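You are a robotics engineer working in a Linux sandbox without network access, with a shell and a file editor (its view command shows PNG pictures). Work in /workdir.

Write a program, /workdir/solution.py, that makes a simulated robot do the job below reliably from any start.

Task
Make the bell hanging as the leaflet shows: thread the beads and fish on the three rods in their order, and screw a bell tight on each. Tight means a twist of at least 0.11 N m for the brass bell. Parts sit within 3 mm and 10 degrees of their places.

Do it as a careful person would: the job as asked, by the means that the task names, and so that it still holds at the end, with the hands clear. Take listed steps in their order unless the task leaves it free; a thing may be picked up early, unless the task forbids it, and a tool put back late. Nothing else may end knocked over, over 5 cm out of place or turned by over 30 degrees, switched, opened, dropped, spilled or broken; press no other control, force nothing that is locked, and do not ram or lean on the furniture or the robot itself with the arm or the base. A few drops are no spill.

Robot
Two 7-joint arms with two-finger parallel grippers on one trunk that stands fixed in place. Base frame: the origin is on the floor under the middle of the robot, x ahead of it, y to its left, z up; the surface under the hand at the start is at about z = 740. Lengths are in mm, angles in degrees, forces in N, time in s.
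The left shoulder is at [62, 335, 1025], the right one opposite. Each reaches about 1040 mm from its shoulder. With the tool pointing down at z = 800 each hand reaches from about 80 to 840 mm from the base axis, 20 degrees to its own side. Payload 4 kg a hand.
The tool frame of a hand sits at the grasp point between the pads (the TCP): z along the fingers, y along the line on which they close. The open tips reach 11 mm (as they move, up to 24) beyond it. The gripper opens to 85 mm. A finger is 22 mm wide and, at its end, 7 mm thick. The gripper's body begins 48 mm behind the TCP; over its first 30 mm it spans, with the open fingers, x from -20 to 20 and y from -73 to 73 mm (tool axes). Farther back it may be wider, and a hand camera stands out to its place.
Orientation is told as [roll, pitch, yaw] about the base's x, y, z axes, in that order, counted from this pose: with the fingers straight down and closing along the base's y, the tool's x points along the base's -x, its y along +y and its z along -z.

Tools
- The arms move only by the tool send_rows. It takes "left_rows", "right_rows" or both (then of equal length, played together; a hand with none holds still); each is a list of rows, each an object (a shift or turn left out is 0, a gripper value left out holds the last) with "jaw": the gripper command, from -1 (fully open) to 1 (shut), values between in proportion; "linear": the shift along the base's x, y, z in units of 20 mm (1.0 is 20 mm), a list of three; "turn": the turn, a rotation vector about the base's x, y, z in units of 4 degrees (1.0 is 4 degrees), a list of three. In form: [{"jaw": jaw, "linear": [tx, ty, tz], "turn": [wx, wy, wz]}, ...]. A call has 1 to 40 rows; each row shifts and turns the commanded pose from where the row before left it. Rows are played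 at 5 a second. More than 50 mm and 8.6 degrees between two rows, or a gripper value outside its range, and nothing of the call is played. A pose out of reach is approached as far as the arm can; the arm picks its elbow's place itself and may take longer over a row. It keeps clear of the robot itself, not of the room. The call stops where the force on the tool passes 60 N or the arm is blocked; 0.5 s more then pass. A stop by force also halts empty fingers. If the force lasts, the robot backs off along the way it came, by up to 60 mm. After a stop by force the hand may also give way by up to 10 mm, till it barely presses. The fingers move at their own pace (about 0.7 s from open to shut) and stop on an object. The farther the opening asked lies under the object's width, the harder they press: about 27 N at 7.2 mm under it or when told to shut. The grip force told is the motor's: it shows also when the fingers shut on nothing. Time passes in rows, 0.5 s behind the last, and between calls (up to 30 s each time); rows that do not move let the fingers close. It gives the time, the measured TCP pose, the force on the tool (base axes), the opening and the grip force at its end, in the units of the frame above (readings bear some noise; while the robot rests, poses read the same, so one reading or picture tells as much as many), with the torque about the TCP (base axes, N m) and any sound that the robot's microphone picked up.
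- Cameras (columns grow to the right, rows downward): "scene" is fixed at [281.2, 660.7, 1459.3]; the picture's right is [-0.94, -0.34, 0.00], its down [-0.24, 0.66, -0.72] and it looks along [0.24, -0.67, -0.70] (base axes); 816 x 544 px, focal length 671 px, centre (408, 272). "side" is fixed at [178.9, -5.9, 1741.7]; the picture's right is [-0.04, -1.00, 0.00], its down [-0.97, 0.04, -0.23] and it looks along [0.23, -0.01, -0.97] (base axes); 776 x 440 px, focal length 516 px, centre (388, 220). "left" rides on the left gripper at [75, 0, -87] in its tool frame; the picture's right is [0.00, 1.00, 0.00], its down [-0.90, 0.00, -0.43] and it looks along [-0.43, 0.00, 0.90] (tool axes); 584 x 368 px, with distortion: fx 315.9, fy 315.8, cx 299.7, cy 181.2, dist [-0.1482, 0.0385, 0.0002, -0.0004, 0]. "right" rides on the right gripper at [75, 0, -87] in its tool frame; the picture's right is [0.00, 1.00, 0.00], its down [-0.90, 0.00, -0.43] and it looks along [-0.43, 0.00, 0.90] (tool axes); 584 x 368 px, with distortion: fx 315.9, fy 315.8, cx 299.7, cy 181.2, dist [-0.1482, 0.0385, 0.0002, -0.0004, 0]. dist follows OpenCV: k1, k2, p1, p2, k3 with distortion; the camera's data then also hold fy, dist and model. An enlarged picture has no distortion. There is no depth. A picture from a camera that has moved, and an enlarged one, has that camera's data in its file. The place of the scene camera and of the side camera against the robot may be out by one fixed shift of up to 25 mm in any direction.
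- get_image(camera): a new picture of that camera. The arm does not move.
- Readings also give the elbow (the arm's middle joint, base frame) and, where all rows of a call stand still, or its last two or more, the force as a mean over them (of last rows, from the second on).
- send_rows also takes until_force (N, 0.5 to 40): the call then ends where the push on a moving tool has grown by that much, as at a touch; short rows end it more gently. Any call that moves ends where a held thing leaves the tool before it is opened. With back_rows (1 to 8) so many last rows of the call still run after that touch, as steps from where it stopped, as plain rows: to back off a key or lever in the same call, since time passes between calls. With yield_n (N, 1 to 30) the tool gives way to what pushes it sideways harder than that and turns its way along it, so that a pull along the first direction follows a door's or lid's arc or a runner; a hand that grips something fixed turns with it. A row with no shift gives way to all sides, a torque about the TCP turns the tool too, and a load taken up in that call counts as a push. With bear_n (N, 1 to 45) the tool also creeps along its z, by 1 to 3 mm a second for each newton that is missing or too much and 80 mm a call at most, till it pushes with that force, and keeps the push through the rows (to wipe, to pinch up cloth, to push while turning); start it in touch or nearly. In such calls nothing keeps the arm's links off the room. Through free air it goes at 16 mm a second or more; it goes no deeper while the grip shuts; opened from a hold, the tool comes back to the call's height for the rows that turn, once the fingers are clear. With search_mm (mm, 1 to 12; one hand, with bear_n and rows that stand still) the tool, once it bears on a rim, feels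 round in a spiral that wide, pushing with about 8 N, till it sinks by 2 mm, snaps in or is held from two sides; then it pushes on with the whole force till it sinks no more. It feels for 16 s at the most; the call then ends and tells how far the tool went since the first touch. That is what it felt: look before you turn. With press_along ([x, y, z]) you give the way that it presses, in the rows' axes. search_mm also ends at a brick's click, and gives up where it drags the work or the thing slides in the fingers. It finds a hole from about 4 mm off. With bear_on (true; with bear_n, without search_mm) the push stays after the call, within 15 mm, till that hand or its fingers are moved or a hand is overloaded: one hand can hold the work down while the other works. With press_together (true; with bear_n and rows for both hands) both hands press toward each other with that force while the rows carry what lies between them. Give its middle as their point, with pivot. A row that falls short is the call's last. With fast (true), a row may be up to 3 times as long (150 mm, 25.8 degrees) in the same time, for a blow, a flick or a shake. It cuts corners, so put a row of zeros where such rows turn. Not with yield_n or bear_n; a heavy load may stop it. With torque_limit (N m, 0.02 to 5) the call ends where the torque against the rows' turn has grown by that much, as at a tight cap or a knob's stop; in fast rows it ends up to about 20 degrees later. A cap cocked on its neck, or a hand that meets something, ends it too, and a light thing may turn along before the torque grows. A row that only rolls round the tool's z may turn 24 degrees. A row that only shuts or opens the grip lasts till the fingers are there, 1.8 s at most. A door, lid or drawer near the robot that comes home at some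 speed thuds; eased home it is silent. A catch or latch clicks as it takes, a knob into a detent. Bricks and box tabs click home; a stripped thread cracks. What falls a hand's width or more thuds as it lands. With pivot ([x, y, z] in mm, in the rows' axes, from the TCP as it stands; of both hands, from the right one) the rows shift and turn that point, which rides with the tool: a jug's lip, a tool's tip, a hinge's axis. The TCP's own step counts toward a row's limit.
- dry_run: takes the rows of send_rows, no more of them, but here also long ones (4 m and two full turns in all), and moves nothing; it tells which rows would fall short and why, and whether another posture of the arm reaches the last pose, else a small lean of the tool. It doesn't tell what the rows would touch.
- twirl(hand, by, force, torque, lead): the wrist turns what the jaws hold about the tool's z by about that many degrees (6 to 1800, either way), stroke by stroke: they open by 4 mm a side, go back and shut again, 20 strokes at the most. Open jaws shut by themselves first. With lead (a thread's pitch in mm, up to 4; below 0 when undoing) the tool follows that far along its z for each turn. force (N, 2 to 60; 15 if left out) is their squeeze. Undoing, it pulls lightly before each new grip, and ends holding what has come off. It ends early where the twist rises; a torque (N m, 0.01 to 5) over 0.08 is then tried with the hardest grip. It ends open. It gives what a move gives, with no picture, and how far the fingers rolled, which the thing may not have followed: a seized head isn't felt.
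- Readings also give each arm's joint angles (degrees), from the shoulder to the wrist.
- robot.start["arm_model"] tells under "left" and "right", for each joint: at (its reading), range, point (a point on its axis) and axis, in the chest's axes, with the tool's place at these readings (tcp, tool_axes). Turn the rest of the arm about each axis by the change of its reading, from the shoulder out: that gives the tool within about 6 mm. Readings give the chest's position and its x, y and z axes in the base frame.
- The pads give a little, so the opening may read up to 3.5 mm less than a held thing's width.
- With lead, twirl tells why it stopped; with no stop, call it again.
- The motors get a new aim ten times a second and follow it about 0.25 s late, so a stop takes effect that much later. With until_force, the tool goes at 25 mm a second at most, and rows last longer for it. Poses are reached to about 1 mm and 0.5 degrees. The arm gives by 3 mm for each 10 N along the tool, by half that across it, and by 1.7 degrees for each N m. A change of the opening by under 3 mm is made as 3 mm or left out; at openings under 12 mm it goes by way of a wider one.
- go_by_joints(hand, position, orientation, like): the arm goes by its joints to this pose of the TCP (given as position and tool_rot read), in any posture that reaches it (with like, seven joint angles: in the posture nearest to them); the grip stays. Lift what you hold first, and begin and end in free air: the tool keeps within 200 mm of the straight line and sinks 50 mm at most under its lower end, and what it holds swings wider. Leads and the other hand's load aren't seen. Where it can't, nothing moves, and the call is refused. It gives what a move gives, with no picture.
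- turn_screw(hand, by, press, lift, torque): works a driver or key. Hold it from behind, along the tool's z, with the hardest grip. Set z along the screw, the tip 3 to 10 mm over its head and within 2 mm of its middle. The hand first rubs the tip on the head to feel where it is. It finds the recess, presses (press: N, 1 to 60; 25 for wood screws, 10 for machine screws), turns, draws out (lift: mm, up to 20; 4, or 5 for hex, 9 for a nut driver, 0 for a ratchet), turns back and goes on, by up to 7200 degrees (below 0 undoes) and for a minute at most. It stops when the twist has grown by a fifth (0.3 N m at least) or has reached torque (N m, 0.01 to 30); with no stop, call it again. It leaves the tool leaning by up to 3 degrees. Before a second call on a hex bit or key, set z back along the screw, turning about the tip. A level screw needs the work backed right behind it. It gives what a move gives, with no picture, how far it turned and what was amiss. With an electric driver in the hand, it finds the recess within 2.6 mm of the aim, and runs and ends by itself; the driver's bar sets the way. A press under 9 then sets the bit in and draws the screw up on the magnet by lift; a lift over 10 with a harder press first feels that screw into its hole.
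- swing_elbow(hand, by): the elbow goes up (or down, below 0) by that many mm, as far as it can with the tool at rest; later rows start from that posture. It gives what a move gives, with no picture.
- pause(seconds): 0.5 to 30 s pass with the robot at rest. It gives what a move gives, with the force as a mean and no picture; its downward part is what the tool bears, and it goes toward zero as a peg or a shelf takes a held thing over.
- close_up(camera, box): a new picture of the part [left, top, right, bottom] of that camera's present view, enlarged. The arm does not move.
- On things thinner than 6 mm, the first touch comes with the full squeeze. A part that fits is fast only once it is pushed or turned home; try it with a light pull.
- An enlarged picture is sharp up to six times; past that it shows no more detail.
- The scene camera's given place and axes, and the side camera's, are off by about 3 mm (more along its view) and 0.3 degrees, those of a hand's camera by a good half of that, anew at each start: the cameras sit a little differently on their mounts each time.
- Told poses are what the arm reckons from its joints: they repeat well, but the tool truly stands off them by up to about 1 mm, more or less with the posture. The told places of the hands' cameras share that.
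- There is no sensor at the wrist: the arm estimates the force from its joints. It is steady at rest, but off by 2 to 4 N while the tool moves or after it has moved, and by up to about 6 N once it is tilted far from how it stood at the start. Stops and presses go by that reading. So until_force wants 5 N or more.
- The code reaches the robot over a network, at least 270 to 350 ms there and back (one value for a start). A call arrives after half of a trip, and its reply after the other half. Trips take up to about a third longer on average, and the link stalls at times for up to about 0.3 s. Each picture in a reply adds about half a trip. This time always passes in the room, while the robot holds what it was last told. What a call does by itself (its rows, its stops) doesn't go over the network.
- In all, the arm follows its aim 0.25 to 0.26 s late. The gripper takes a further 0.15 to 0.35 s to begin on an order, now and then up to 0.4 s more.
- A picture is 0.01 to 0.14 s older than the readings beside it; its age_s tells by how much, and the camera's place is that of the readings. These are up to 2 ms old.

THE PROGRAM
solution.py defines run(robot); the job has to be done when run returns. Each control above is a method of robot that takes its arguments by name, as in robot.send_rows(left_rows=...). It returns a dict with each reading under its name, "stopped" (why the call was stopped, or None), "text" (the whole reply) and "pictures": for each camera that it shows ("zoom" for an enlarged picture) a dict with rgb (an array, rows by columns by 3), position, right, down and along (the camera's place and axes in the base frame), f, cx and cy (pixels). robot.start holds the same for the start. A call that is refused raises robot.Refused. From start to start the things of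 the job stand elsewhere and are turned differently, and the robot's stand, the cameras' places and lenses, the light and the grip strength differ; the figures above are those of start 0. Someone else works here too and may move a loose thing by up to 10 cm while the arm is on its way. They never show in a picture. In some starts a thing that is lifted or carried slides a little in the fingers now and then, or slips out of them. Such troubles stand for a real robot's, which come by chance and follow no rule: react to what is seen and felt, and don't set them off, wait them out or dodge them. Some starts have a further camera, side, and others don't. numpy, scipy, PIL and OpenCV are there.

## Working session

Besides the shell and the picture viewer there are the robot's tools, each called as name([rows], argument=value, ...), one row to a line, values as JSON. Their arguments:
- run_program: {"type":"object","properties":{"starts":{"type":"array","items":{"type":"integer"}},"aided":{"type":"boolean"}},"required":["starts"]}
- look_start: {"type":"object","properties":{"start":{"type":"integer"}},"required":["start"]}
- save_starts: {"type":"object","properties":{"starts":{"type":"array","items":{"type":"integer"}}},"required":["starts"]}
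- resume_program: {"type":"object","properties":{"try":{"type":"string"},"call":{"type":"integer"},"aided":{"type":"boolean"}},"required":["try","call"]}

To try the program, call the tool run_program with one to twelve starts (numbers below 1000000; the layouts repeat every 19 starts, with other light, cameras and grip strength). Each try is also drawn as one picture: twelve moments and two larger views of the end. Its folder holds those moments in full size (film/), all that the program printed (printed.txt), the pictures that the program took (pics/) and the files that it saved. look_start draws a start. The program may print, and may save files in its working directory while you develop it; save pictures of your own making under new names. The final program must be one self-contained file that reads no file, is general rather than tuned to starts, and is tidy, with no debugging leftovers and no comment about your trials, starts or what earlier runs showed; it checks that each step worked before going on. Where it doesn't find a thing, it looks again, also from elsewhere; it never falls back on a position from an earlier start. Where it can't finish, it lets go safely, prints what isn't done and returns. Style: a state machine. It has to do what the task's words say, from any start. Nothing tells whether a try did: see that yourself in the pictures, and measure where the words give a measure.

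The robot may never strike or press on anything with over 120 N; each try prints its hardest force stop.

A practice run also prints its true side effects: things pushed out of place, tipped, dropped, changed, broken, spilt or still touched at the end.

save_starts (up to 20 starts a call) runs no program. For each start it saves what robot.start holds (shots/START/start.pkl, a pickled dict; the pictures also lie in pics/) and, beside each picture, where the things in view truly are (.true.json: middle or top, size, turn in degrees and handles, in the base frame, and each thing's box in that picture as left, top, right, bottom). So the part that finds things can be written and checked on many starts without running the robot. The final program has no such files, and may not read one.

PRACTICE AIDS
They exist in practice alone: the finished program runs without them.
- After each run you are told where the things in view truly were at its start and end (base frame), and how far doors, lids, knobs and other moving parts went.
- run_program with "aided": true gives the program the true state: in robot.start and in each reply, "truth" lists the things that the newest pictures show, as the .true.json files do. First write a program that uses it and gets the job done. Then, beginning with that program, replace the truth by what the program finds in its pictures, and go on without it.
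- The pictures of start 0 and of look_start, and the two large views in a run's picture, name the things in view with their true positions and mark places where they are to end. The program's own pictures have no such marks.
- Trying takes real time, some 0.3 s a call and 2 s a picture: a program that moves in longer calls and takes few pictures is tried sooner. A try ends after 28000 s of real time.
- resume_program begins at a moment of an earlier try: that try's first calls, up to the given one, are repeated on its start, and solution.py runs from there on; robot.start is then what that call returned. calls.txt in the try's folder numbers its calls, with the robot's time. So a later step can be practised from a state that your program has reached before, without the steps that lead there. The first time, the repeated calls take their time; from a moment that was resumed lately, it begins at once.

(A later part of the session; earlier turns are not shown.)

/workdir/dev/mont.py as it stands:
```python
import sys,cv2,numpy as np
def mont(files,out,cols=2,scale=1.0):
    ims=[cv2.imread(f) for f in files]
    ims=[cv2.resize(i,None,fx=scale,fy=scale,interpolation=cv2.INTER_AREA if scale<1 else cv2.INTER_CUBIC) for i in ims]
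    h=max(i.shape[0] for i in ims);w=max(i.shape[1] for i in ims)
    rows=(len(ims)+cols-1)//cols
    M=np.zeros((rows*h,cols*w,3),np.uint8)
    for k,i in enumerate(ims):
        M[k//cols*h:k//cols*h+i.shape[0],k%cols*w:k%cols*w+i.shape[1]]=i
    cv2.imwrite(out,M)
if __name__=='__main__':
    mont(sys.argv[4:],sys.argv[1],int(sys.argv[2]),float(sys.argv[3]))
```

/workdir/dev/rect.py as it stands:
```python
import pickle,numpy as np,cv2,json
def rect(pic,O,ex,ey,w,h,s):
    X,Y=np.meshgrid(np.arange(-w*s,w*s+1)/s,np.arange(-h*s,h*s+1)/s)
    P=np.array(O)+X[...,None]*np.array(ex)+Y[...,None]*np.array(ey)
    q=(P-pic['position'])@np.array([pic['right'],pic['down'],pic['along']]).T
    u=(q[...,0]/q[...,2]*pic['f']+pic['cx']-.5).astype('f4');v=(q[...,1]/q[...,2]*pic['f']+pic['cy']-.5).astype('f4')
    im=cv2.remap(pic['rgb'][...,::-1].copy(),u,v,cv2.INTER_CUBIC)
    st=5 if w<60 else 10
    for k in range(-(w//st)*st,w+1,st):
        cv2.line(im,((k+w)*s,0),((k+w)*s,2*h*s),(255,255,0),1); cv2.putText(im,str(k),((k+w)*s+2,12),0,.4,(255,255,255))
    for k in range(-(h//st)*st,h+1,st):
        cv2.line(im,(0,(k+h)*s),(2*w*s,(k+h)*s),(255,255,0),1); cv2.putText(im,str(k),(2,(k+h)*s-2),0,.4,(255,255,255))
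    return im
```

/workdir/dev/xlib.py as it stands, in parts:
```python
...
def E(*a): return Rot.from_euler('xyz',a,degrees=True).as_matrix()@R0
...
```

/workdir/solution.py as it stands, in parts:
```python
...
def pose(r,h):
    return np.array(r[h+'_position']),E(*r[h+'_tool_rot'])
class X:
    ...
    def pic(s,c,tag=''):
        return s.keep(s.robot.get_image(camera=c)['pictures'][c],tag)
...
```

```bash
cd /workdir; grep -E "^T bead|^\[" runs/009_start0/printed.txt; python3 dev/mont.py view/a.png 5 0.52 $(ls runs/009_start0/pics/*zoom.png)
```

```text
T bead (1, 0) at [ 1.3 -0.6] depth 11.6 end [0.9 0. ] dF [ 1.6  0.  -1.4]  
T bead (-1, 0) at [-0.5 -0.1] depth 10.9 end [-0.9 -0.5] dF [-1.9 -1.4 -0.6]  
T bead (2, 0) at [ 1.6 -0.2] depth 10.0 end [1.1 0.1] dF [1.8 0.  2.2]  
T bead (-2, 0) at [-1.1  0.1] depth 0.7 end [-1.1  0.2] dF [ 0.  -0.1 -0.7] stopped in row 8 (right hand): 
T bead (3, 0) at [2.8 0.1] depth 9.7 end [ 2.4 -0.4] dF [-2.7  2.5  2.2]  
T bead (-3, 0) at [-3.   0.2] depth 0.4 end [-3.   0.1] dF [-1.   0.7  3.1] stopped in row 6 (right hand): 
T bead (0, 1) at [0.3 0.9] depth 1.0 end [0.6 0.9] dF [-0.7 -0.5 -0.2] stopped in row 7 (right hand): 
T bead (0, -1) at [ 0.1 -0.7] depth 10.2 end [ 0.3 -1.4] dF [-0.3 -0.1  2.4]  
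T bead (0, 2) at [-0.6  2.1] depth 1.5 end [-0.2  2.4] dF [-1.9  0.7 -0.4] stopped in row 8 (right hand): 
T bead (0, -2) at [ 0.6 -1.8] depth 10.5 end [ 0.5 -2. ] dF [-1.6 -0.7  0.3]  
T bead (0, 3) at [0.2 2.7] depth 1.6 end [-0.2  2.3] dF [ 0.2 -0.9  2.1] stopped in row 7 (right hand): 
T bead (0, -3) at [-0.1 -2.7] depth 10.5 end [ 0.4 -3.4] dF [ 1.1 -0.6  2.6]  
T bead (0, 0) at [-0.7  0.2] depth 1.4 end [0. 0.] dF [1.6 0.3 1.5] stopped in row 8 (right hand): 
[('red barr', [500.0, -80.0, 881.0], -23.0, 10), ('hanging ', [500.0, 6.0, 825.0], -90.0, 0), ('bar hold', [500.0, 10.0, 758.0], -90.0, 0)]
T bead (0, 0) at [-0.1  0. ] depth 1.4 end [-0.3 -0.1] dF [-0.7 -0.2  3.1] stopped in row 7 (right hand): 
[('red barr', [500.0, -80.0, 881.0], -23.0, 9), ('hanging ', [500.0, 6.0, 825.0], -90.0, 0), ('bar hold', [500.0, 10.0, 758.0], -90.0, 0)]
[('red barr', [488.0, -44.0, 787.0], 92.0, 96), ('brass be', [502.0, -81.0, 867.0], 77.0, 4), ('hanging ', [501.0, 6.0, 825.0], -90.0, 0), ('bar hold', [500.0, 10.0, 758.0], -90.0, 0)]
[('red barr', [488.0, -44.0, 787.0], 92.0, 96), ('brass be', [501.0, -84.0, 863.0], 62.0, 0), ('hanging ', [500.0, 6.0, 825.0], -90.0, 0), ('bar hold', [500.0, 10.0, 758.0], -90.0, 0)]
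```

View /workdir/view/a.png

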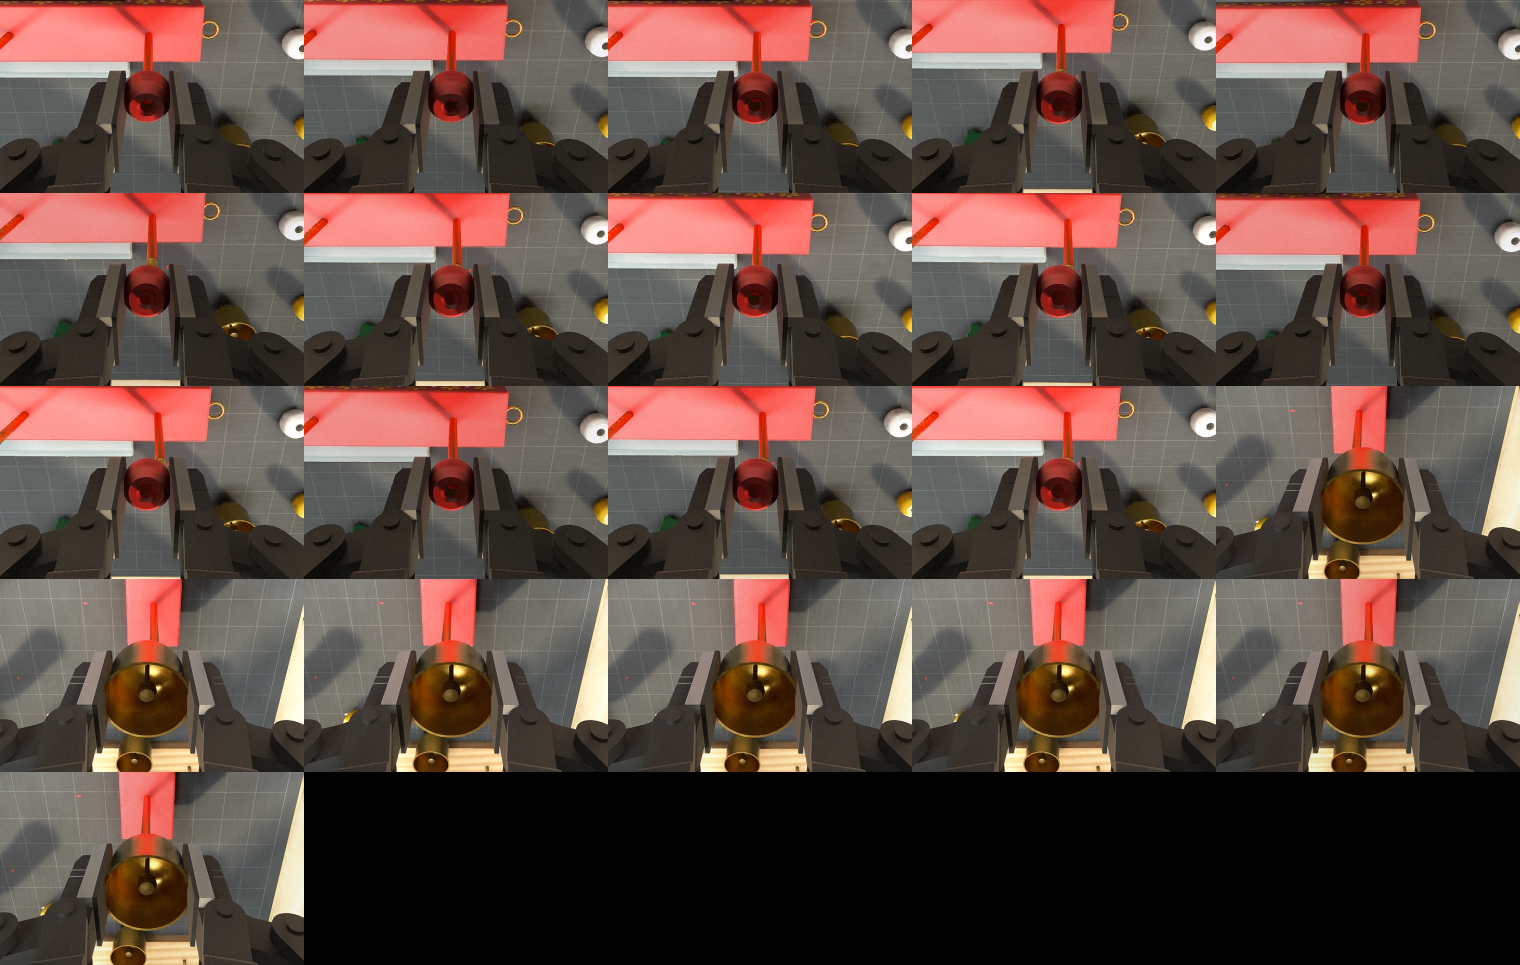

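```bash
cd /workdir; python3 - <<'E'
import sys; sys.path.insert(0,'dev')
from rect import *
from xlib import E
L=pickle.load(open('dev/handlog.pkl','rb'))
ims=[]
for i,ax in ((0,0),(2,1)):
    p=L[i]; r=p['read']; P=np.array(r['right_position']); R=E(*r['right_tool_rot'])
    im=rect(p,P-80*R[:,2],R[:,ax],R[:,2],120,120,3); ims.append(im)
cv2.imwrite('view/a.png',np.hstack(ims))
E
```

```text
(no output)
```

View /workdir/view/a.png

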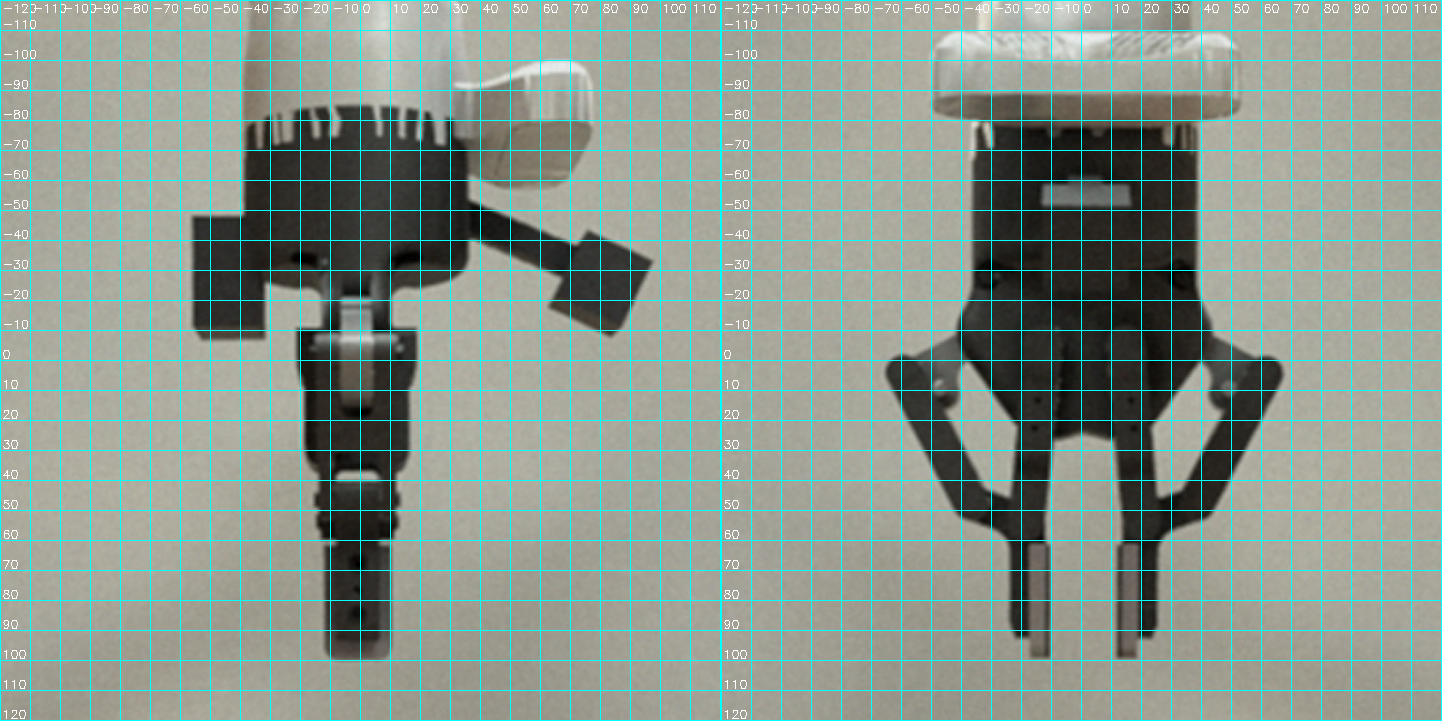

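```bash
cd /workdir
mkdir -p src; cat > src/p0_head.py <<'E'
"""Threads the bell hanging as its leaflet shows and screws the three bells tight.

Lengths are in mm, angles in degrees, forces in N; places are in the base frame.
"""
from dataclasses import dataclass, field, replace

import cv2
import numpy as np
from scipy.spatial.transform import Rotation

X, Y, Z = np.eye(3)
TOOL_DOWN = np.diag([-1.0, 1.0, -1.0])

# Heights and sizes of the kit.
TABLE_Z, MAT_Z, STRIP_Z, HOLDER_Z, BAR_Z = 740.0, 748.0, 758.0, 769.0, 777.0
BAR_SIZE = (40.0, 250.0, 20.0)
HOLDER_SIZE = (90.0, 150.0)
ROD_RADIUS = 2.5
RODS = {"left": (90.0, 71.0), "middle": (0.0, 117.0), "right": (-90.0, 71.0)}  # place, length


# ---------------------------------------------------------------- geometry

def unit(v):
    return v / np.maximum(np.linalg.norm(v, axis=-1, keepdims=True), 1e-12)


def turn(axis, degrees=1.0):
    """The rotation matrix for the rotation vector axis * degrees."""
    return cv2.Rodrigues(np.radians(np.asarray(axis, float) * degrees))[0]


def turn_of(matrix):
    """The rotation vector of a rotation matrix, in degrees."""
    return Rotation.from_matrix(matrix).as_rotvec(degrees=True)


def angle(a, b):
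    return float(np.degrees(np.arctan2(np.linalg.norm(np.cross(a, b)), a @ b)))


def wrap(degrees):
    return (degrees + 180.0) % 360.0 - 180.0


def swing(a, b):
    """The shortest rotation vector that takes direction a to direction b."""
    return unit(np.cross(a, b)) * angle(a, b)


def heading(v):
    return float(np.degrees(np.arctan2(v[1], v[0])))


def tool_turn(yaw, pitch=0.0):
    """Tool axes with the camera looking along yaw; pitch leans the fingers that way."""
    return turn(Z, yaw) @ turn(Y, -pitch) @ TOOL_DOWN


@dataclass
class Pose:
    p: np.ndarray
    R: np.ndarray = field(default_factory=lambda: np.eye(3))

    def __matmul__(self, other):
        return Pose(self.p + self.R @ other.p, self.R @ other.R)

    def inverse(self):
        return Pose(-self.R.T @ self.p, self.R.T)

    def to_base(self, points):
        return np.asarray(points) @ self.R.T + self.p

    def to_local(self, points):
        return (np.asarray(points) - self.p) @ self.R

    def shifted(self, by):
        return Pose(self.p + by, self.R)

    def backed(self, by):
        """This tool pose drawn back along its fingers."""
        return self.shifted(-by * self.R[:, 2])

    def at_height(self, z):
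        return Pose(np.array([self.p[0], self.p[1], z]), self.R)

    def lean_and_yaw(self):
        """A tool's axes, split into a lean from the vertical and a yaw."""
        lean = swing(-Z, self.R[:, 2])
        return lean, heading(-(turn(lean).T @ self.R)[:, 0])


def between(a, b, step, yaw_change=None):
    """Tool poses from a to b, at most step mm and 7 degrees apart."""
    (lean_a, yaw_a), (lean_b, yaw_b) = a.lean_and_yaw(), b.lean_and_yaw()
    if yaw_change is None:
        yaw_change = wrap(yaw_b - yaw_a)
    sweep = np.linalg.norm(lean_b - lean_a) + abs(yaw_change)
    count = int(np.ceil(max(np.linalg.norm(b.p - a.p) / step, sweep / 7.0, 1e-6)))
    return [Pose(a.p + s * (b.p - a.p),
                 turn(lean_a + s * (lean_b - lean_a)) @ tool_turn(yaw_a + s * yaw_change))
            for s in np.arange(1, count + 1) / count]


E
cat > src/p3_arm.py <<'E'
# ---------------------------------------------------------------- the arms

class Blocked(Exception):
    """A move did not get where it was meant to."""


def tip_reach(gap):
    """How far the finger tips stand out beyond the TCP at this opening."""
    return np.sqrt(57.15 ** 2 - (gap / 2 - 5) ** 2) - 32.3


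class Kinematics:
    """The arm's joints, to tell beforehand which poses it reaches and in what posture."""

    EASY = np.array([0.0, 20.0, -25.0, 85.0, 10.0, 80.0, 0.0])
    PULL = np.array([0.3, 0.3, 1.0, 0.0, 0.3, 0.3, 0.0])
    SPARE = np.array([10.0, 10.0, 10.0, 5.0, 10.0, 7.0, 18.0])

    def __init__(self, start, side):
        model = start["arm_model"][side]
        chest = Pose(np.array(start["chest position"]), np.array(start["chest axes"]).T)
        self.at = np.array(model["at"])
        self.low, self.high = np.array(model["range"]).T
        self.points = chest.to_base(model["point"])
        self.axes = unit(np.array(model["axis"]) @ chest.R.T)
        self.tool = chest @ Pose(np.array(model["tcp"]), np.array(model["tool_axes"]).T)
        self.shoulder = self.points[1]
        self.hand_length = np.linalg.norm(self.points[5] - self.tool.p)
        self.span = (np.linalg.norm(self.points[3] - self.points[1])
                     + np.linalg.norm(self.points[5] - self.points[3]))
        self.roll_per_yaw = float(np.sign(self.axes[6] @ Z))

    def forward(self, q):
        moved = Pose(np.zeros(3))
        points, axes = np.empty((7, 3)), np.empty((7, 3))
        for i in range(7):
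            points[i], axes[i] = moved.to_base(self.points[i]), moved.R @ self.axes[i]
            R = turn(axes[i], q[i] - self.at[i])
            moved = Pose(points[i] - R @ points[i], R) @ moved
        return moved @ self.tool, points, axes

    def stretch(self, pose):
        """The distance from shoulder to wrist at this tool pose."""
        return np.linalg.norm(pose.backed(self.hand_length).p - self.shoulder)

    def solve(self, pose):
        """Joint angles for this tool pose in an easy posture, or None."""
        wrist = pose.backed(self.hand_length).p
        if not 270 < self.stretch(pose) < self.span - 4 or wrist[0] < 190:
            return None
        q = self.EASY.copy()
        q[0] = np.sign(self.axes[0] @ Z) * heading(wrist - self.shoulder) - 15
        yaw_error = pose.lean_and_yaw()[1] - self.forward(q)[0].lean_and_yaw()[1]
        q[6] = self.roll_per_yaw * wrap(yaw_error)
        low, high = self.low + self.SPARE, self.high - self.SPARE
        for _ in range(40):
            tool, points, axes = self.forward(q)
            error = np.r_[pose.p - tool.p, 4 * turn_of(pose.R @ tool.R.T)]
            J = np.r_[np.radians(np.cross(axes, tool.p - points)).T, 4 * axes.T]
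            q[6] = wrap(q[6])
            inside = np.clip(q, low + 4, high - 4)
            cramped = (inside != q) & (np.arange(7) != 3)
            pull = 1e-3 * np.where(cramped, 30.0, self.PULL) + 1e-4
            aim = np.where(cramped, inside, np.where(self.PULL > 0, self.EASY, q))
            step = np.linalg.solve(J.T @ J + np.diag(pull), J.T @ error + pull * (aim - q))
            q += step * min(1.0, 25.0 / np.abs(step).max())
            q[3] = max(q[3], self.low[3])
            if np.abs(step).max() < 1.0:
                break
        fits = np.linalg.norm(error) < 3 and np.all((q > low) & (q < high))
        return q if fits else None


class Arm:
    """One arm with its gripper and camera."""

    def __init__(self, robot, side):
        self.robot, self.side = robot, side
        self.joints = Kinematics(robot.start, side)
        self.lens = robot.start["pictures"][side]
        self.take(robot.start, resync=True)
        self.mount = self.pose.inverse() @ camera_pose(self.lens)
        self.mount_error = Pose(np.zeros(3))

    def take(self, reply, resync=False):
        """Keeps the readings of a reply."""
        self.reply = reply
        R = Rotation.from_euler("xyz", self.reading("tool_rot"), degrees=True).as_matrix()
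        self.pose = Pose(self.reading("position"), R @ TOOL_DOWN)
        self.q = self.reading("joint angles")
        self.gap = float(self.reading("finger_gap"))
        if resync or reply["stopped"]:
            self.aim = self.pose
        return reply["stopped"]

    def reading(self, name):
        return np.array(self.reply[f"{self.side}_{name}"], float)

    def rows(self, poses):
        return [{"linear": ((b.p - a.p) / 20).tolist(), "turn": (turn_of(b.R @ a.R.T) / 4).tolist()}
                for a, b in zip([self.aim] + poses, poses)]

    def send(self, rows, **options):
        return self.take(self.robot.send_rows(**{f"{self.side}_rows": rows}, **options))

    def play(self, poses, **options):
        """Follows the poses; returns why the arm stopped early, or None."""
        for first in range(0, len(poses), 40):
            batch = poses[first:first + 40]
            rows = self.rows(batch)
            self.aim = batch[-1]
            stopped = self.send(rows, **options)
            if stopped:
                return stopped
            if np.linalg.norm(self.pose.p - self.aim.p) > 6:
                self.aim = self.pose
                return "fell short"
        return None

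    def line(self, pose, step=25.0, **options):
        return self.play(between(self.aim, pose, step), **options)

    def settle(self, pose):
        """Goes to a nearby pose and takes out most of what the arm lands beside it."""
        stopped = self.line(pose)
        for _ in range(2):
            error = pose.p - self.pose.p
            if stopped or np.abs(error[:2]).max() < 0.4:
                break
            stopped = self.line(self.aim.shifted(0.6 * error))
        return stopped

    def set_gap(self, gap):
        return self.send([{"jaw": float(np.clip(1 - 2 * gap / 85.0, -1, 1))}])

    def yaw_change(self, start, q_start, goal, q_goal):
        """How far to yaw from start to goal so that the wrist stays within its range."""
        short = wrap(goal.lean_and_yaw()[1] - start.lean_and_yaw()[1])
        by_wrist = self.joints.roll_per_yaw * (q_goal[6] - q_start[6])
        return short + 360.0 * round((by_wrist - short) / 360.0)

    def go_by_joints(self, pose):
        q = self.joints.solve(pose)
        if q is None:
            raise Blocked("out of reach")
        angles = Rotation.from_matrix(pose.R @ TOOL_DOWN).as_euler("xyz", degrees=True)
        try:
            reply = self.robot.go_by_joints(hand=self.side, position=pose.p.tolist(),
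                                            orientation=angles.tolist(), like=q.tolist())
        except self.robot.Refused as refusal:
            raise Blocked(str(refusal))
        if self.take(reply, resync=True):
            raise Blocked(reply["stopped"])

    def pose_to_see(self, point, distance, R, off_axis=(0.0, 0.0)):
        """The tool pose with axes R that has the point at that distance from the camera.

        off_axis is how far right and down of the picture's middle it is to show, in degrees.
        """
        ray = unit(np.r_[np.tan(np.radians(off_axis)), 1.0])
        return Pose(point - R @ self.mount.to_base(distance * ray), R)

    def picture(self, point=None, radius=None):
        """An enlarged picture that shows a ball around the point, or else the whole view."""
        height, width = self.lens["rgb"].shape[:2]
        box = np.array([0.0, 0.0, width, height])
        if point is not None:
            seen = (self.pose @ self.mount_error @ self.mount).to_local(point)
            x = seen[:2] / seen[2]
            k1, k2 = self.lens["dist"][:2]
            middle = (x * (1 + k1 * (x @ x) + k2 * (x @ x) ** 2) * self.lens["f"]
                      + [self.lens["cx"], self.lens["cy"]])
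            half = np.array([width / height, 1.0]) * np.clip(
                radius * self.lens["f"] / seen[2], height / 12, height / 2)
            middle = np.clip(middle, half, box[2:] - half)
            box = np.r_[middle - half, middle + half]
        reply = self.robot.close_up(camera=self.side, box=[int(round(b)) for b in box])
        return View(reply["pictures"]["zoom"], self.pose, self.gap, self.mount_error)


E
cat > dev/g1.py <<'E'
import pickle
def camera_pose(p): return Pose(np.array(p['position'],float),np.array([p['right'],p['down'],p['along']],float).T)
LOG=[]
class View:
    def __init__(s,pic,tool,gap,err):
        s.d=dict(pic); s.d['rgb']=cv2.imencode('.png',pic['rgb'])[1].tobytes(); s.d.update(tool_p=tool.p,tool_R=tool.R,gap=gap); LOG.append(s.d)
def run(robot):
    try: go(robot)
    finally: pickle.dump(LOG,open('log.pkl','wb'))
def go(robot):
    np.set_printoptions(precision=0,suppress=True,linewidth=200)
    A={s:Arm(robot,s) for s in('left','right')}; S={'left':1,'right':-1}
    T=robot.start['truth']; LOG.append({'tag':'truth','truth':T})
    def snap(a,tag,*k,**kw):
        a.picture(*k).d.update(tag=tag,side=a.side,q=a.q,**kw)
    def fly(a,pose,top=1000):
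        q=a.joints.solve(pose)
        if q is None: return False
        way=[]; cur=a.aim
        z=max(top,cur.p[2],pose.p[2]) if np.linalg.norm((cur.p-pose.p)[:2])>120 else max(cur.p[2],pose.p[2])
        way+=between(cur,cur.at_height(z),40); way+=between(cur.at_height(z),pose.at_height(z),40,a.yaw_change(cur,a.q,pose,q)); way+=between(pose.at_height(z),pose,30)
        st=a.play(way)
        if st or np.abs(a.q-q).max()>30: print('fly',a.side,pose.p,st,a.q,q)
        return not st
    def park(a): fly(a,Pose(np.array([330,480.*S[a.side],1080]),tool_turn(90*S[a.side])))
    for s,a in A.items():
        a.go_by_joints(Pose(np.array([380,280.*S[s],1100]),tool_turn(25*S[s])))
    bar=[t for t in T if t['name'] in('hanging bar','bar holder')]
    if bar: B=np.array(bar[0]['centre'])
    else:
        st=[t for t in T if t['name']=='bell peg strip'][0]; B=np.array(st['centre'])+[35,290,0]
    B[2]=777
    for s,a in A.items():
        fly(a,Pose(np.array([330,220.*S[s],1110]),tool_turn(0,10))); snap(a,'over')
        fly(a,Pose(np.array([420,220.*S[s],1110]),tool_turn(-12*S[s],35))); snap(a,'leaf')
        park(a)
    for s,a in A.items():
        for dy in (100,300):
            for dx in ((-150,60) if dy==100 else (60,-150)):
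                P=np.array([B[0]+dx,B[1]+dy*S[s],750.])
                for yaw,pitch in ((0,-8),(0,5),(0,20),(30*S[s],5),(-30*S[s],15),(0,35)):
                    if fly(a,a.pose_to_see(P,350,tool_turn(yaw,pitch),(0,-11))): snap(a,'survey',P,150); break
                else: print('no survey',P)
        for yaw,d in ((10,330),(100,260),(190,330),(280,260),(10,220)):
            for pitch in (0,-15,15,-30,30):
                if fly(a,a.pose_to_see(B+[0,0,20],d+30,tool_turn(yaw*S[s],pitch),(0,-8))): snap(a,'bar',B+[0,0,20],105); break
            else: print('no bar',s,yaw)
        rng=np.random.default_rng(int(B[0]+B[1]))
        for t in T:
            if t['name'].split()[-1] not in('bead','fish','bell') or (t['centre'][1]-B[1])*S[s]<0: continue
            P=np.array(t['centre'])
            for k in range(8):
                yaw=rng.uniform(0,360) if P[0]<B[0]+50 else rng.uniform(-40,40)
                R=tool_turn(yaw); v2=Pose(P+[0,0,95 if abs(P[0]-B[0])>110 else 130],R); v1=a.pose_to_see(P,260,R,(14,-16))
                if a.joints.solve(v1) is None or a.joints.solve(v2) is None: continue
                if not fly(a,v1): continue
                snap(a,'near',P,115,thing=t); snap(a,'v1',P,42,thing=t)
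                if abs(P[0]-B[0])<110: v2=v2.at_height(935)
                if fly(a,v2): snap(a,'v2',P,42,thing=t)
                break
            else: print('no look',t['name'],P)
        park(a)
E
cat src/p0_head.py src/p3_arm.py dev/g1.py > solution.py; python3 - <<'E'
import pickle,time
exec(open('solution.py').read())
np.set_printoptions(precision=0,suppress=True,linewidth=200)
for s in (0,7):
  st=pickle.load(open(f'shots/{s}/start.pkl','rb'))
  for side,sg in(('left',1),('right',-1)):
    k=Kinematics(st,side); print(side,k.span,k.hand_length,k.shoulder,k.roll_per_yaw)
    for p,y,pi in (([450,100,800],0,0),([450,100,800],180,0),([300,350,780],90,0),([450,-100,800],90,0),([450,100,800],0,45),([450,100,800],0,-45),([450,100,800],90,45),([700,10,920],0,0),([700,10,920],0,3),([250,0,780],0,0),([330,220,1110],0,10)):
        t=time.time(); q=k.solve(Pose(np.array(p,float)*[1,sg,1],tool_turn(y*sg,pi))); print(p,y,pi,q,'%.0f ms'%((time.time()-t)*1e3))
  break
E
```

```text
left 735.1399995835043 309.5002100161174 [  62.  335. 1025.] -1.0
[450, 100, 800] 0 0 [ 14.  41. -25. 103.  25.  41. 128.] 4 ms
[450, 100, 800] 180 0 [ 14.  41. -25. 103.  25.  41. -52.] 3 ms
[300, 350, 780] 90 0 None 0 ms
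[450, -100, 800] 90 0 [ 35.  54. -25.  74.  24.  57.  26.] 3 ms
[450, 100, 800] 0 45 [ 28.  50. -35. 136. 118.  67.  17.] 6 ms
[450, 100, 800] 0 -45 [ 11.  70. -25.  55.   3.  99. 150.] 3 ms
[450, 100, 800] 90 45 [ 39.  62. -20.  72.  41.  91.  19.] 3 ms
[700, 10, 920] 0 0 None 0 ms
[700, 10, 920] 0 3 [ 25.  69. -21.  13.  21.  96. 151.] 4 ms
[250, 0, 780] 0 0 [ 39.  39. -29. 118.  35.  32.  86.] 4 ms
[330, 220, 1110] 0 10 None 4 ms
right 735.4204053331076 309.500032310181 [  57. -334. 1025.] 1.0
[450, 100, 800] 0 0 [ 14.  41. -25. 103.  25.  41. 128.] 3 ms
[450, 100, 800] 180 0 [ 14.  41. -25. 103.  25.  41. -52.] 3 ms
[300, 350, 780] 90 0 None 0 ms
[450, -100, 800] 90 0 [ 35.  54. -25.  74.  24.  57.  26.] 2 ms
[450, 100, 800] 0 45 [ 28.  50. -35. 136. 118.  68.  17.] 5 ms
[450, 100, 800] 0 -45 [ 11.  70. -25.  55.   3.  98. 150.] 3 ms
[450, 100, 800] 90 45 [ 39.  62. -20.  72.  41.  91.  19.] 3 ms
[700, 10, 920] 0 0 None 0 ms
[700, 10, 920] 0 3 None 0 ms
[250, 0, 780] 0 0 [ 39.  39. -29. 118.  35.  32.  86.] 3 ms
[330, 220, 1110] 0 10 None 3 ms
```

```bash
cd /workdir; python3 - <<'E'
s=open('src/p3_arm.py').read()
s=s.replace("SPARE = np.array([10.0, 10.0, 10.0, 5.0, 10.0, 7.0, 18.0])","SPARE = np.array([10.0, 10.0, 10.0, 1.0, 10.0, 5.0, 15.0])")
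s=s.replace("if not 270 < self.stretch(pose) < self.span - 4 or wrist[0] < 190:","if not 250 < self.stretch(pose) < self.span + 5 or wrist[0] < 150:")
open('src/p3_arm.py','w').write(s)
s=open('dev/g1.py').read()
s=s.replace("""    for s,a in A.items():
        fly(a,Pose(np.array([330,220.*S[s],1110]),tool_turn(0,10))); snap(a,'over')
        fly(a,Pose(np.array([420,220.*S[s],1110]),tool_turn(-12*S[s],35))); snap(a,'leaf')
""","""    for a in A.values(): park(a)
    for s,a in A.items():
        print(fly(a,Pose(np.array([380,40.*S[s],1110]),tool_turn(0,5)))); snap(a,'over')
        print(fly(a,Pose(np.array([B[0]-30,B[1],1050]),tool_turn(0,28)))); snap(a,'leaf')
""").replace("np.array([380,280.*S[s],1100]),tool_turn(25*S[s])","np.array([400,280.*S[s],1100]),tool_turn(45*S[s])").replace("[330,480.*S[a.side],1080]","[360,480.*S[a.side],1080]")
s=s.replace("((0,-8),(0,5),(0,20),(30*S[s],5),(-30*S[s],15),(0,35))","((0,-8),(0,5),(30*S[s],-8),(180,-8),(0,20),(30*S[s],5),(-30*S[s],15),(0,35))")
open('dev/g1.py','w').write(s)
E
cat src/p0_head.py src/p3_arm.py dev/g1.py > solution.py; df -h /workdir | tail -1
```

```text
/dev/vda        252G  1.7G   80G   3% /
```

run_program(starts=[22,27], aided=true)

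```text
start 22: the program ran to its end; ended at 250 s after 107 calls; force stops 0; side effects: none; picture: runs/010_start22/film.png
truly, at the start (base frame, mm): red barrel bead middle [301.0, -174.0, 756.0], turned 10.0 degrees; green fish middle [504.0, 282.0, 762.0], turned -124.0 degrees; yellow barrel bead middle [337.0, 36.0, 756.0], turned -72.0 degrees; yellow barrel bead middle [424.0, -182.0, 756.0], turned 28.0 degrees; orange fish middle [325.0, 376.0, 747.0], turned -20.0 degrees; white barrel bead middle [368.0, -134.0, 756.0], turned 103.0 degrees; blue fish middle [316.0, 190.0, 772.0], turned -164.0 degrees; red barrel bead middle [377.0, 388.0, 748.0], turned 156.0 degrees; red barrel bead middle [267.0, -215.0, 756.0], turned -109.0 degrees; green fish middle [535.0, -6.0, 762.0], turned -147.0 degrees; yellow barrel bead middle [554.0, 138.0, 756.0], turned 135.0 degrees; brass bell middle [335.0, -241.0, 768.0], turned -118.0 degrees; brass bell middle [425.0, -230.0, 764.0], turned -177.0 degrees; brass bell middle [343.0, -58.0, 768.0], turned -171.0 degrees; hanging bar middle [450.0, 10.0, 825.0], turned -90.0 degrees; fish peg strip middle [415.0, 210.0, 763.0], turned -90.0 degrees
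truly, at the end (base frame, mm): red barrel bead middle [301.0, -174.0, 756.0], turned 10.0 degrees; green fish middle [504.0, 282.0, 762.0], turned -124.0 degrees; yellow barrel bead middle [337.0, 36.0, 756.0], turned -72.0 degrees; yellow barrel bead middle [424.0, -182.0, 756.0], turned 28.0 degrees; orange fish middle [325.0, 376.0, 747.0], turned -20.0 degrees; white barrel bead middle [368.0, -134.0, 756.0], turned 103.0 degrees; blue fish middle [316.0, 190.0, 772.0], turned -164.0 degrees; red barrel bead middle [377.0, 388.0, 748.0], turned 156.0 degrees; red barrel bead middle [267.0, -215.0, 756.0], turned -109.0 degrees; green fish middle [535.0, -6.0, 762.0], turned -147.0 degrees; yellow barrel bead middle [554.0, 138.0, 756.0], turned 135.0 degrees; brass bell middle [335.0, -241.0, 768.0], turned -118.0 degrees; brass bell middle [425.0, -230.0, 764.0], turned -177.0 degrees; brass bell middle [343.0, -58.0, 768.0], turned -171.0 degrees; bell peg strip middle [415.0, -280.0, 757.0], turned -90.0 degrees; fish peg strip middle [415.0, 210.0, 763.0], turned -90.0 degrees
False
True
False
True
fly left [ 323.  310. 1000.] None [-29.   5. -36. 112.   2.  72. 173.] [-60.  15. -76. 111.  13.  73. 159.]
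fly left [448.  21. 985.] None [  50.   28.   18.   81.   -9.   72. -131.] [  22.   31.  -28.   80.   15.   73. -150.]
fly left [504. 282. 935.] None [  25.   26.   27.   97.  -13.   60. -135.] [  -7.   26.  -19.   96.   10.   60. -156.]
no look orange fish [325. 376. 747.]
fly left [247. 185. 933.] None [  72.   -2.   34.  132.    1.   50. -103.] [   9.    0.  -29.  130.    0.   50. -103.]
fly left [316. 190. 867.] None [ 61.  17.  40. 130. -18.  38. -72.] [   6.   17.  -27.  129.   13.   37. -108.]
fly left [309. 373. 909.] None [ 53.   8.  71. 133. -10.  45. -48.] [-26.   5. -17. 131.   2.  44. -66.]
fly left [377. 388. 935.] None [ 43.  17.  66. 120. -19.  55. -38.] [-26.  11. -18. 117.   4.  52. -67.]
fly right [ 324. -291. 1001.] None [-28.   6. -38. 112.   2.  72. 169.] [-53.  12. -69. 111.   9.  73. 160.]
fly right [449.  -1. 987.] None [  52.   30.   19.   78.  -10.   73. -132.] [  24.   33.  -28.   77.   15.   74. -152.]
no look yellow barrel bead [ 424. -182.  756.]
no look green fish [535.  -6. 762.]
no look brass bell [ 425. -230.  764.]
fly right [ 360. -480. 1080.] None [  3.   3.  32.  98.  -1.  80. 119.] [-39.   4. -13.  96.   1.  80. 116.]

start 27: the program ran to its end; ended at 250 s after 117 calls; force stops 0; side effects: none; picture: runs/010_start27/film.png
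truly, at the start (base frame, mm): red barrel bead middle [362.0, -139.0, 756.0], turned 65.0 degrees; green fish middle [285.0, 153.0, 759.0], turned -173.0 degrees; yellow barrel bead middle [374.0, -16.0, 756.0], turned -114.0 degrees; yellow barrel bead middle [401.0, -160.0, 756.0], turned 85.0 degrees; orange fish middle [312.0, 32.0, 762.0], turned -61.0 degrees; white barrel bead middle [395.0, -203.0, 756.0], turned -76.0 degrees; blue fish middle [288.0, 288.0, 760.0], turned -153.0 degrees; red barrel bead middle [372.0, 275.0, 756.0], turned -161.0 degrees; red barrel bead middle [545.0, -220.0, 756.0], turned -141.0 degrees; green fish middle [449.0, 188.0, 772.0], turned -20.0 degrees; yellow barrel bead middle [430.0, 76.0, 756.0], turned 170.0 degrees; brass bell middle [413.0, -266.0, 778.0], turned 158.0 degrees; brass bell middle [475.0, -343.0, 756.0], turned 10.0 degrees; brass bell middle [420.0, -82.0, 768.0], turned -68.0 degrees; fish peg strip middle [465.0, 210.0, 763.0], turned -90.0 degrees; bell peg strip middle [465.0, -280.0, 757.0], turned -90.0 degrees
truly, at the end (base frame, mm): red barrel bead middle [362.0, -139.0, 756.0], turned 65.0 degrees; green fish middle [285.0, 153.0, 759.0], turned -173.0 degrees; yellow barrel bead middle [374.0, -16.0, 756.0], turned -114.0 degrees; yellow barrel bead middle [401.0, -160.0, 756.0], turned 85.0 degrees; orange fish middle [312.0, 32.0, 762.0], turned -61.0 degrees; white barrel bead middle [395.0, -203.0, 756.0], turned -76.0 degrees; blue fish middle [288.0, 288.0, 760.0], turned -153.0 degrees; red barrel bead middle [372.0, 275.0, 756.0], turned -161.0 degrees; red barrel bead middle [545.0, -220.0, 756.0], turned -141.0 degrees; green fish middle [449.0, 188.0, 772.0], turned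 -20.0 degrees; yellow barrel bead middle [430.0, 76.0, 756.0], turned 170.0 degrees; brass bell middle [413.0, -266.0, 778.0], turned 158.0 degrees; brass bell middle [475.0, -343.0, 756.0], turned 10.0 degrees; brass bell middle [420.0, -82.0, 768.0], turned -68.0 degrees; bell peg strip middle [465.0, -280.0, 757.0], turned -90.0 degrees; fish peg strip middle [465.0, 210.0, 763.0], turned -90.0 degrees
False
True
False
True
fly left [498.  22. 985.] None [  46.   34.   20.   72.  -12.   76. -126.] [  21.   36.  -27.   71.   16.   76. -147.]
fly right [499.  -1. 987.] None [  47.   36.   19.   68.  -11.   77. -129.] [  23.   38.  -26.   67.   16.   78. -148.]
fly right [443.   0. 919.] None [  47.   33.   11.   85.   -7.   62. -141.] [  29.   35.  -20.   85.   13.   63. -157.]
no look yellow barrel bead [ 401. -160.  756.]
fly right [ 525. -393.  919.] None [  17.   32.   38.   94.  -22.   61. -137.] [  -9.   29.   -2.   93.    1.   58. -158.]
```

```bash
cd /workdir; cat > /tmp/t.py <<'E'
import pickle,time
exec(open('src/p0_head.py').read()+open('src/p3_arm.py').read().replace("return q if fits else None","return (q if fits else None) if not DBG else (q,error,_)"))
np.set_printoptions(precision=1,suppress=True,linewidth=200)
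st=pickle.load(open(f'shots/3/start.pkl','rb'))
k=Kinematics(st,'right'); DBG=1
print(k.solve(Pose(np.array([380,-40,1110.]),tool_turn(0,5))))
for y in range(0,360,30): print(y,k.solve(Pose(np.array([424,-182,930.]),tool_turn(y))))
E
python3 /tmp/t.py
```

```text
(array([ 22.4,  15.9, -30.5,  78.6,  12. ,  84.6, 127.4]), array([ 5.1,  4.5, -0.8,  2.3,  1.4,  1. ]), 1)
0 (array([  2.4,  21.4, -26. , 105.9,  11.2,  55.2, 146.7]), array([ 0.2, -0.1,  0.7,  0.1,  0.1,  0.1]), 2)
30 (array([-18. ,  30.7, -58.3, 105.2,  29.8,  61. , 158.2]), array([ 0.1,  0.1, -0.1,  0.3,  0.2, -0.1]), 3)
60 (array([   2.4,   21.4,  -26. ,  105.9,   11.2,   55.2, -153.3]), array([ 0.2, -0.1,  0.7,  0.1,  0.1,  0.1]), 2)
90 (array([   2.4,   21.4,  -26. ,  105.9,   11.2,   55.2, -123.3]), array([ 0.2, -0.1,  0.7,  0.1,  0.1,  0.1]), 2)
120 (array([  2.4,  21.4, -26. , 105.9,  11.2,  55.2, -93.3]), array([ 0.2, -0.1,  0.7,  0.1,  0.1,  0.1]), 2)
150 (array([  2.4,  21.4, -26. , 105.9,  11.2,  55.2, -63.3]), array([ 0.2, -0.1,  0.7,  0.1,  0.1,  0.1]), 2)
180 (array([  2.4,  21.4, -26. , 105.9,  11.2,  55.2, -33.3]), array([ 0.2, -0.1,  0.7,  0.1,  0.1,  0.1]), 2)
210 (array([  2.4,  21.4, -26. , 105.9,  11.2,  55.2,  -3.3]), array([ 0.2, -0.1,  0.7,  0.1,  0.1,  0.1]), 2)
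240 (array([  2.4,  21.4, -26. , 105.9,  11.2,  55.2,  26.7]), array([ 0.2, -0.1,  0.7,  0.1,  0.1,  0.1]), 2)
270 (array([  2.4,  21.4, -26. , 105.9,  11.2,  55.2,  56.7]), array([ 0.2, -0.1,  0.7,  0.1,  0.1,  0.1]), 2)
300 (array([  2.4,  21.4, -26. , 105.9,  11.2,  55.2,  86.7]), array([ 0.2, -0.1,  0.7,  0.1,  0.1,  0.1]), 2)
330 (array([  2.4,  21.4, -26. , 105.9,  11.2,  55.3, 116.7]), array([ 0.2, -0.1,  0.7,  0.1,  0.1,  0.1]), 2)
```

```bash
cd /workdir; python3 - <<'E'
s=open('src/p3_arm.py').read()
s=s.replace("if np.abs(step).max() < 1.0:","if np.abs(step).max() < 0.2:").replace("np.linalg.norm(error) < 3 and","np.linalg.norm(error) < 2.5 and")
open('src/p3_arm.py','w').write(s)
E
cat > dev/data.py <<'E'
import pickle,cv2,numpy as np
def load(run):
    L=pickle.load(open(run+'/log.pkl','rb'))
    for d in L:
        if 'rgb' in d: d['rgb']=cv2.imdecode(np.frombuffer(d['rgb'],np.uint8),1)
    return L
def sheet(ims,out,cols=3,scale=1.0):
    ims=[cv2.resize(np.ascontiguousarray(i),None,fx=scale,fy=scale,interpolation=cv2.INTER_AREA if scale<1 else cv2.INTER_CUBIC) for i in ims]
    h=max(i.shape[0] for i in ims);w=max(i.shape[1] for i in ims)
    M=np.zeros(((len(ims)+cols-1)//cols*h,cols*w,3),np.uint8)
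    for k,i in enumerate(ims): M[k//cols*h:k//cols*h+i.shape[0],k%cols*w:k%cols*w+i.shape[1]]=i
    cv2.imwrite(out,M[...,::-1])
E
python3 - <<'E'
import sys; sys.path.insert(0,'/workdir/dev')
from data import *
L=load('/workdir/runs/010_start27')
print([(d['tag'],d['rgb'].shape[:2],round(d['f'])) for d in L[1:14]])
sheet([d['rgb'] for d in L if d['tag'] in('over','leaf','survey','bar')][:20],'/workdir/view/a.png',4,.68)
E
```

```text
[('over', (372, 584), 272), ('leaf', (372, 584), 272), ('over', (372, 584), 272), ('leaf', (372, 584), 272), ('survey', (372, 584), 373), ('survey', (372, 584), 374), ('survey', (372, 584), 374), ('survey', (372, 584), 374), ('bar', (372, 584), 585), ('bar', (372, 584), 458), ('bar', (372, 584), 586), ('bar', (372, 584), 456), ('bar', (372, 584), 384)]
```

View /workdir/view/a.png

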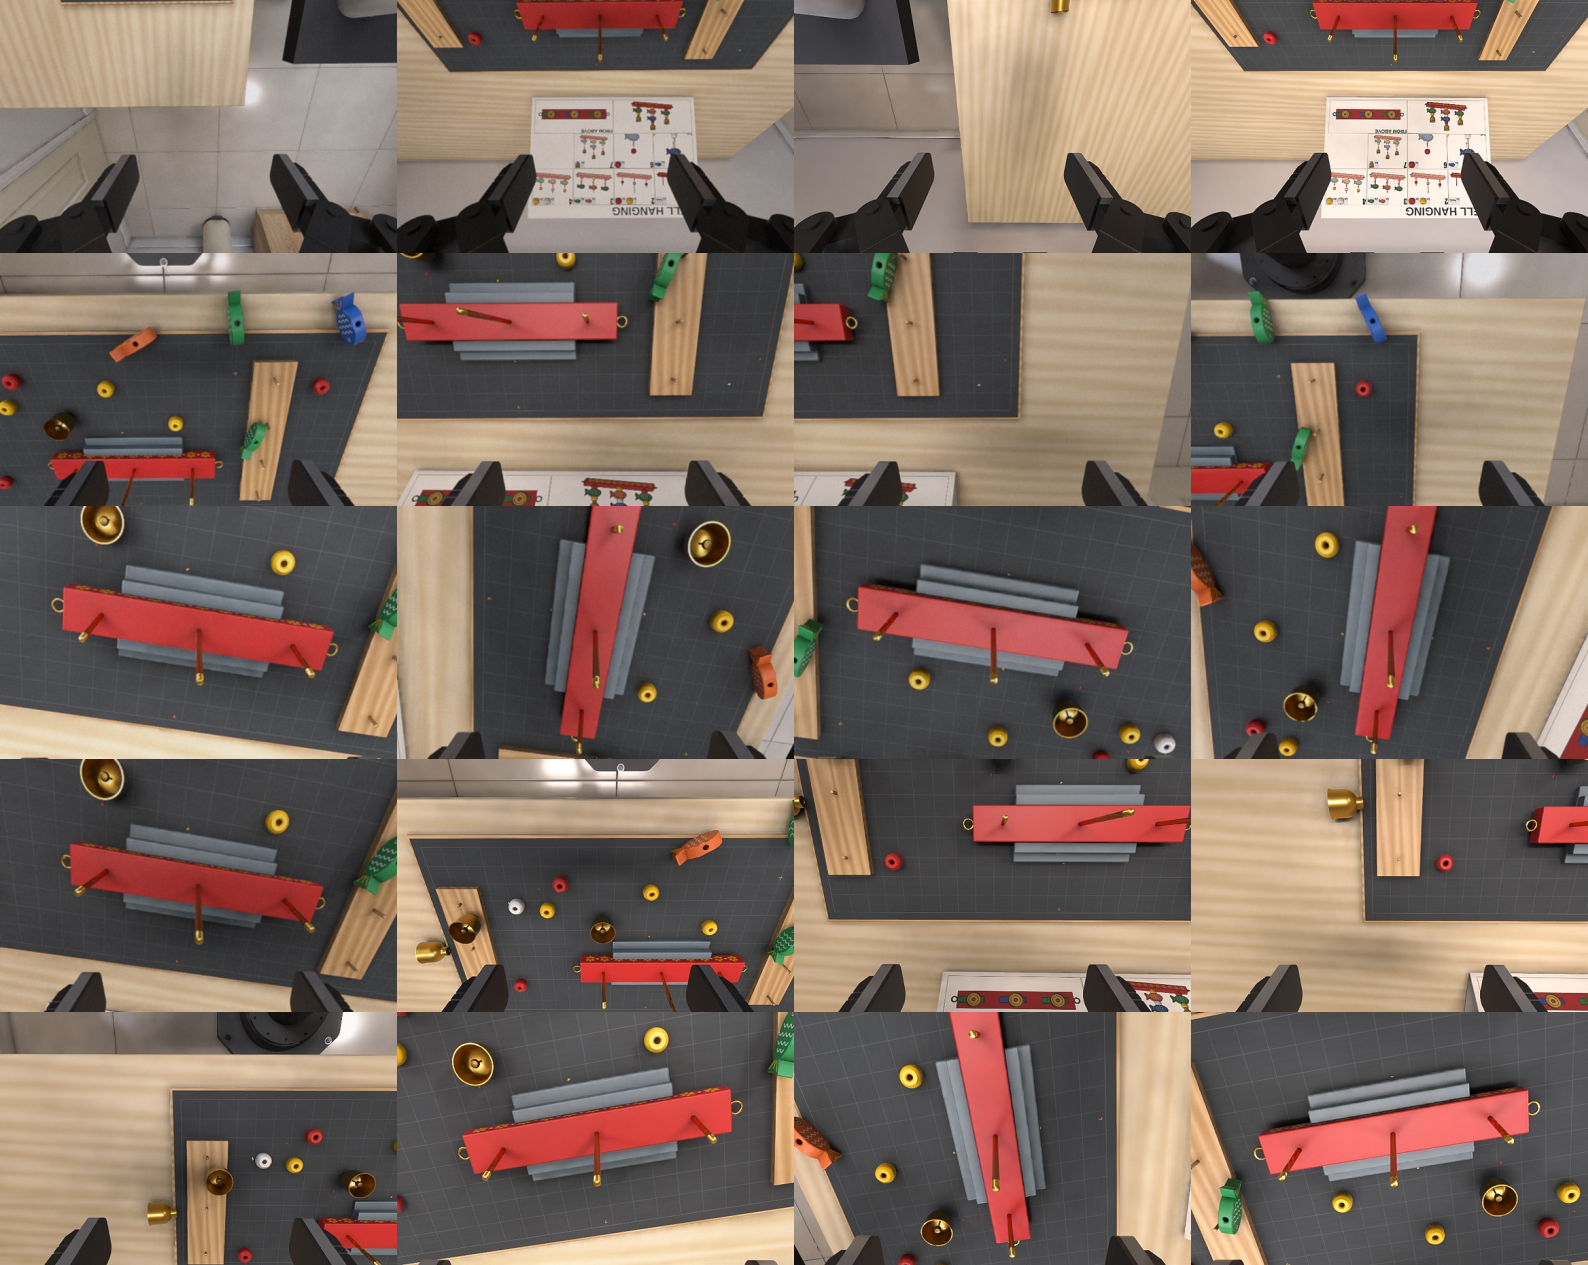

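```bash
cd /workdir; sed -i "s/if st or np.abs(a.q-q).max()>30: print/if st: print/; s/print(fly(\(.*\))); snap/fly(\1); snap/" dev/g1.py; grep -n "snap(a,'over')" dev/g1.py; cat src/p0_head.py src/p3_arm.py dev/g1.py > solution.py; python3 -c "import ast;ast.parse(open('solution.py').read())"
```

```text
35:        fly(a,Pose(np.array([380,40.*S[s],1110]),tool_turn(0,5))); snap(a,'over')
```

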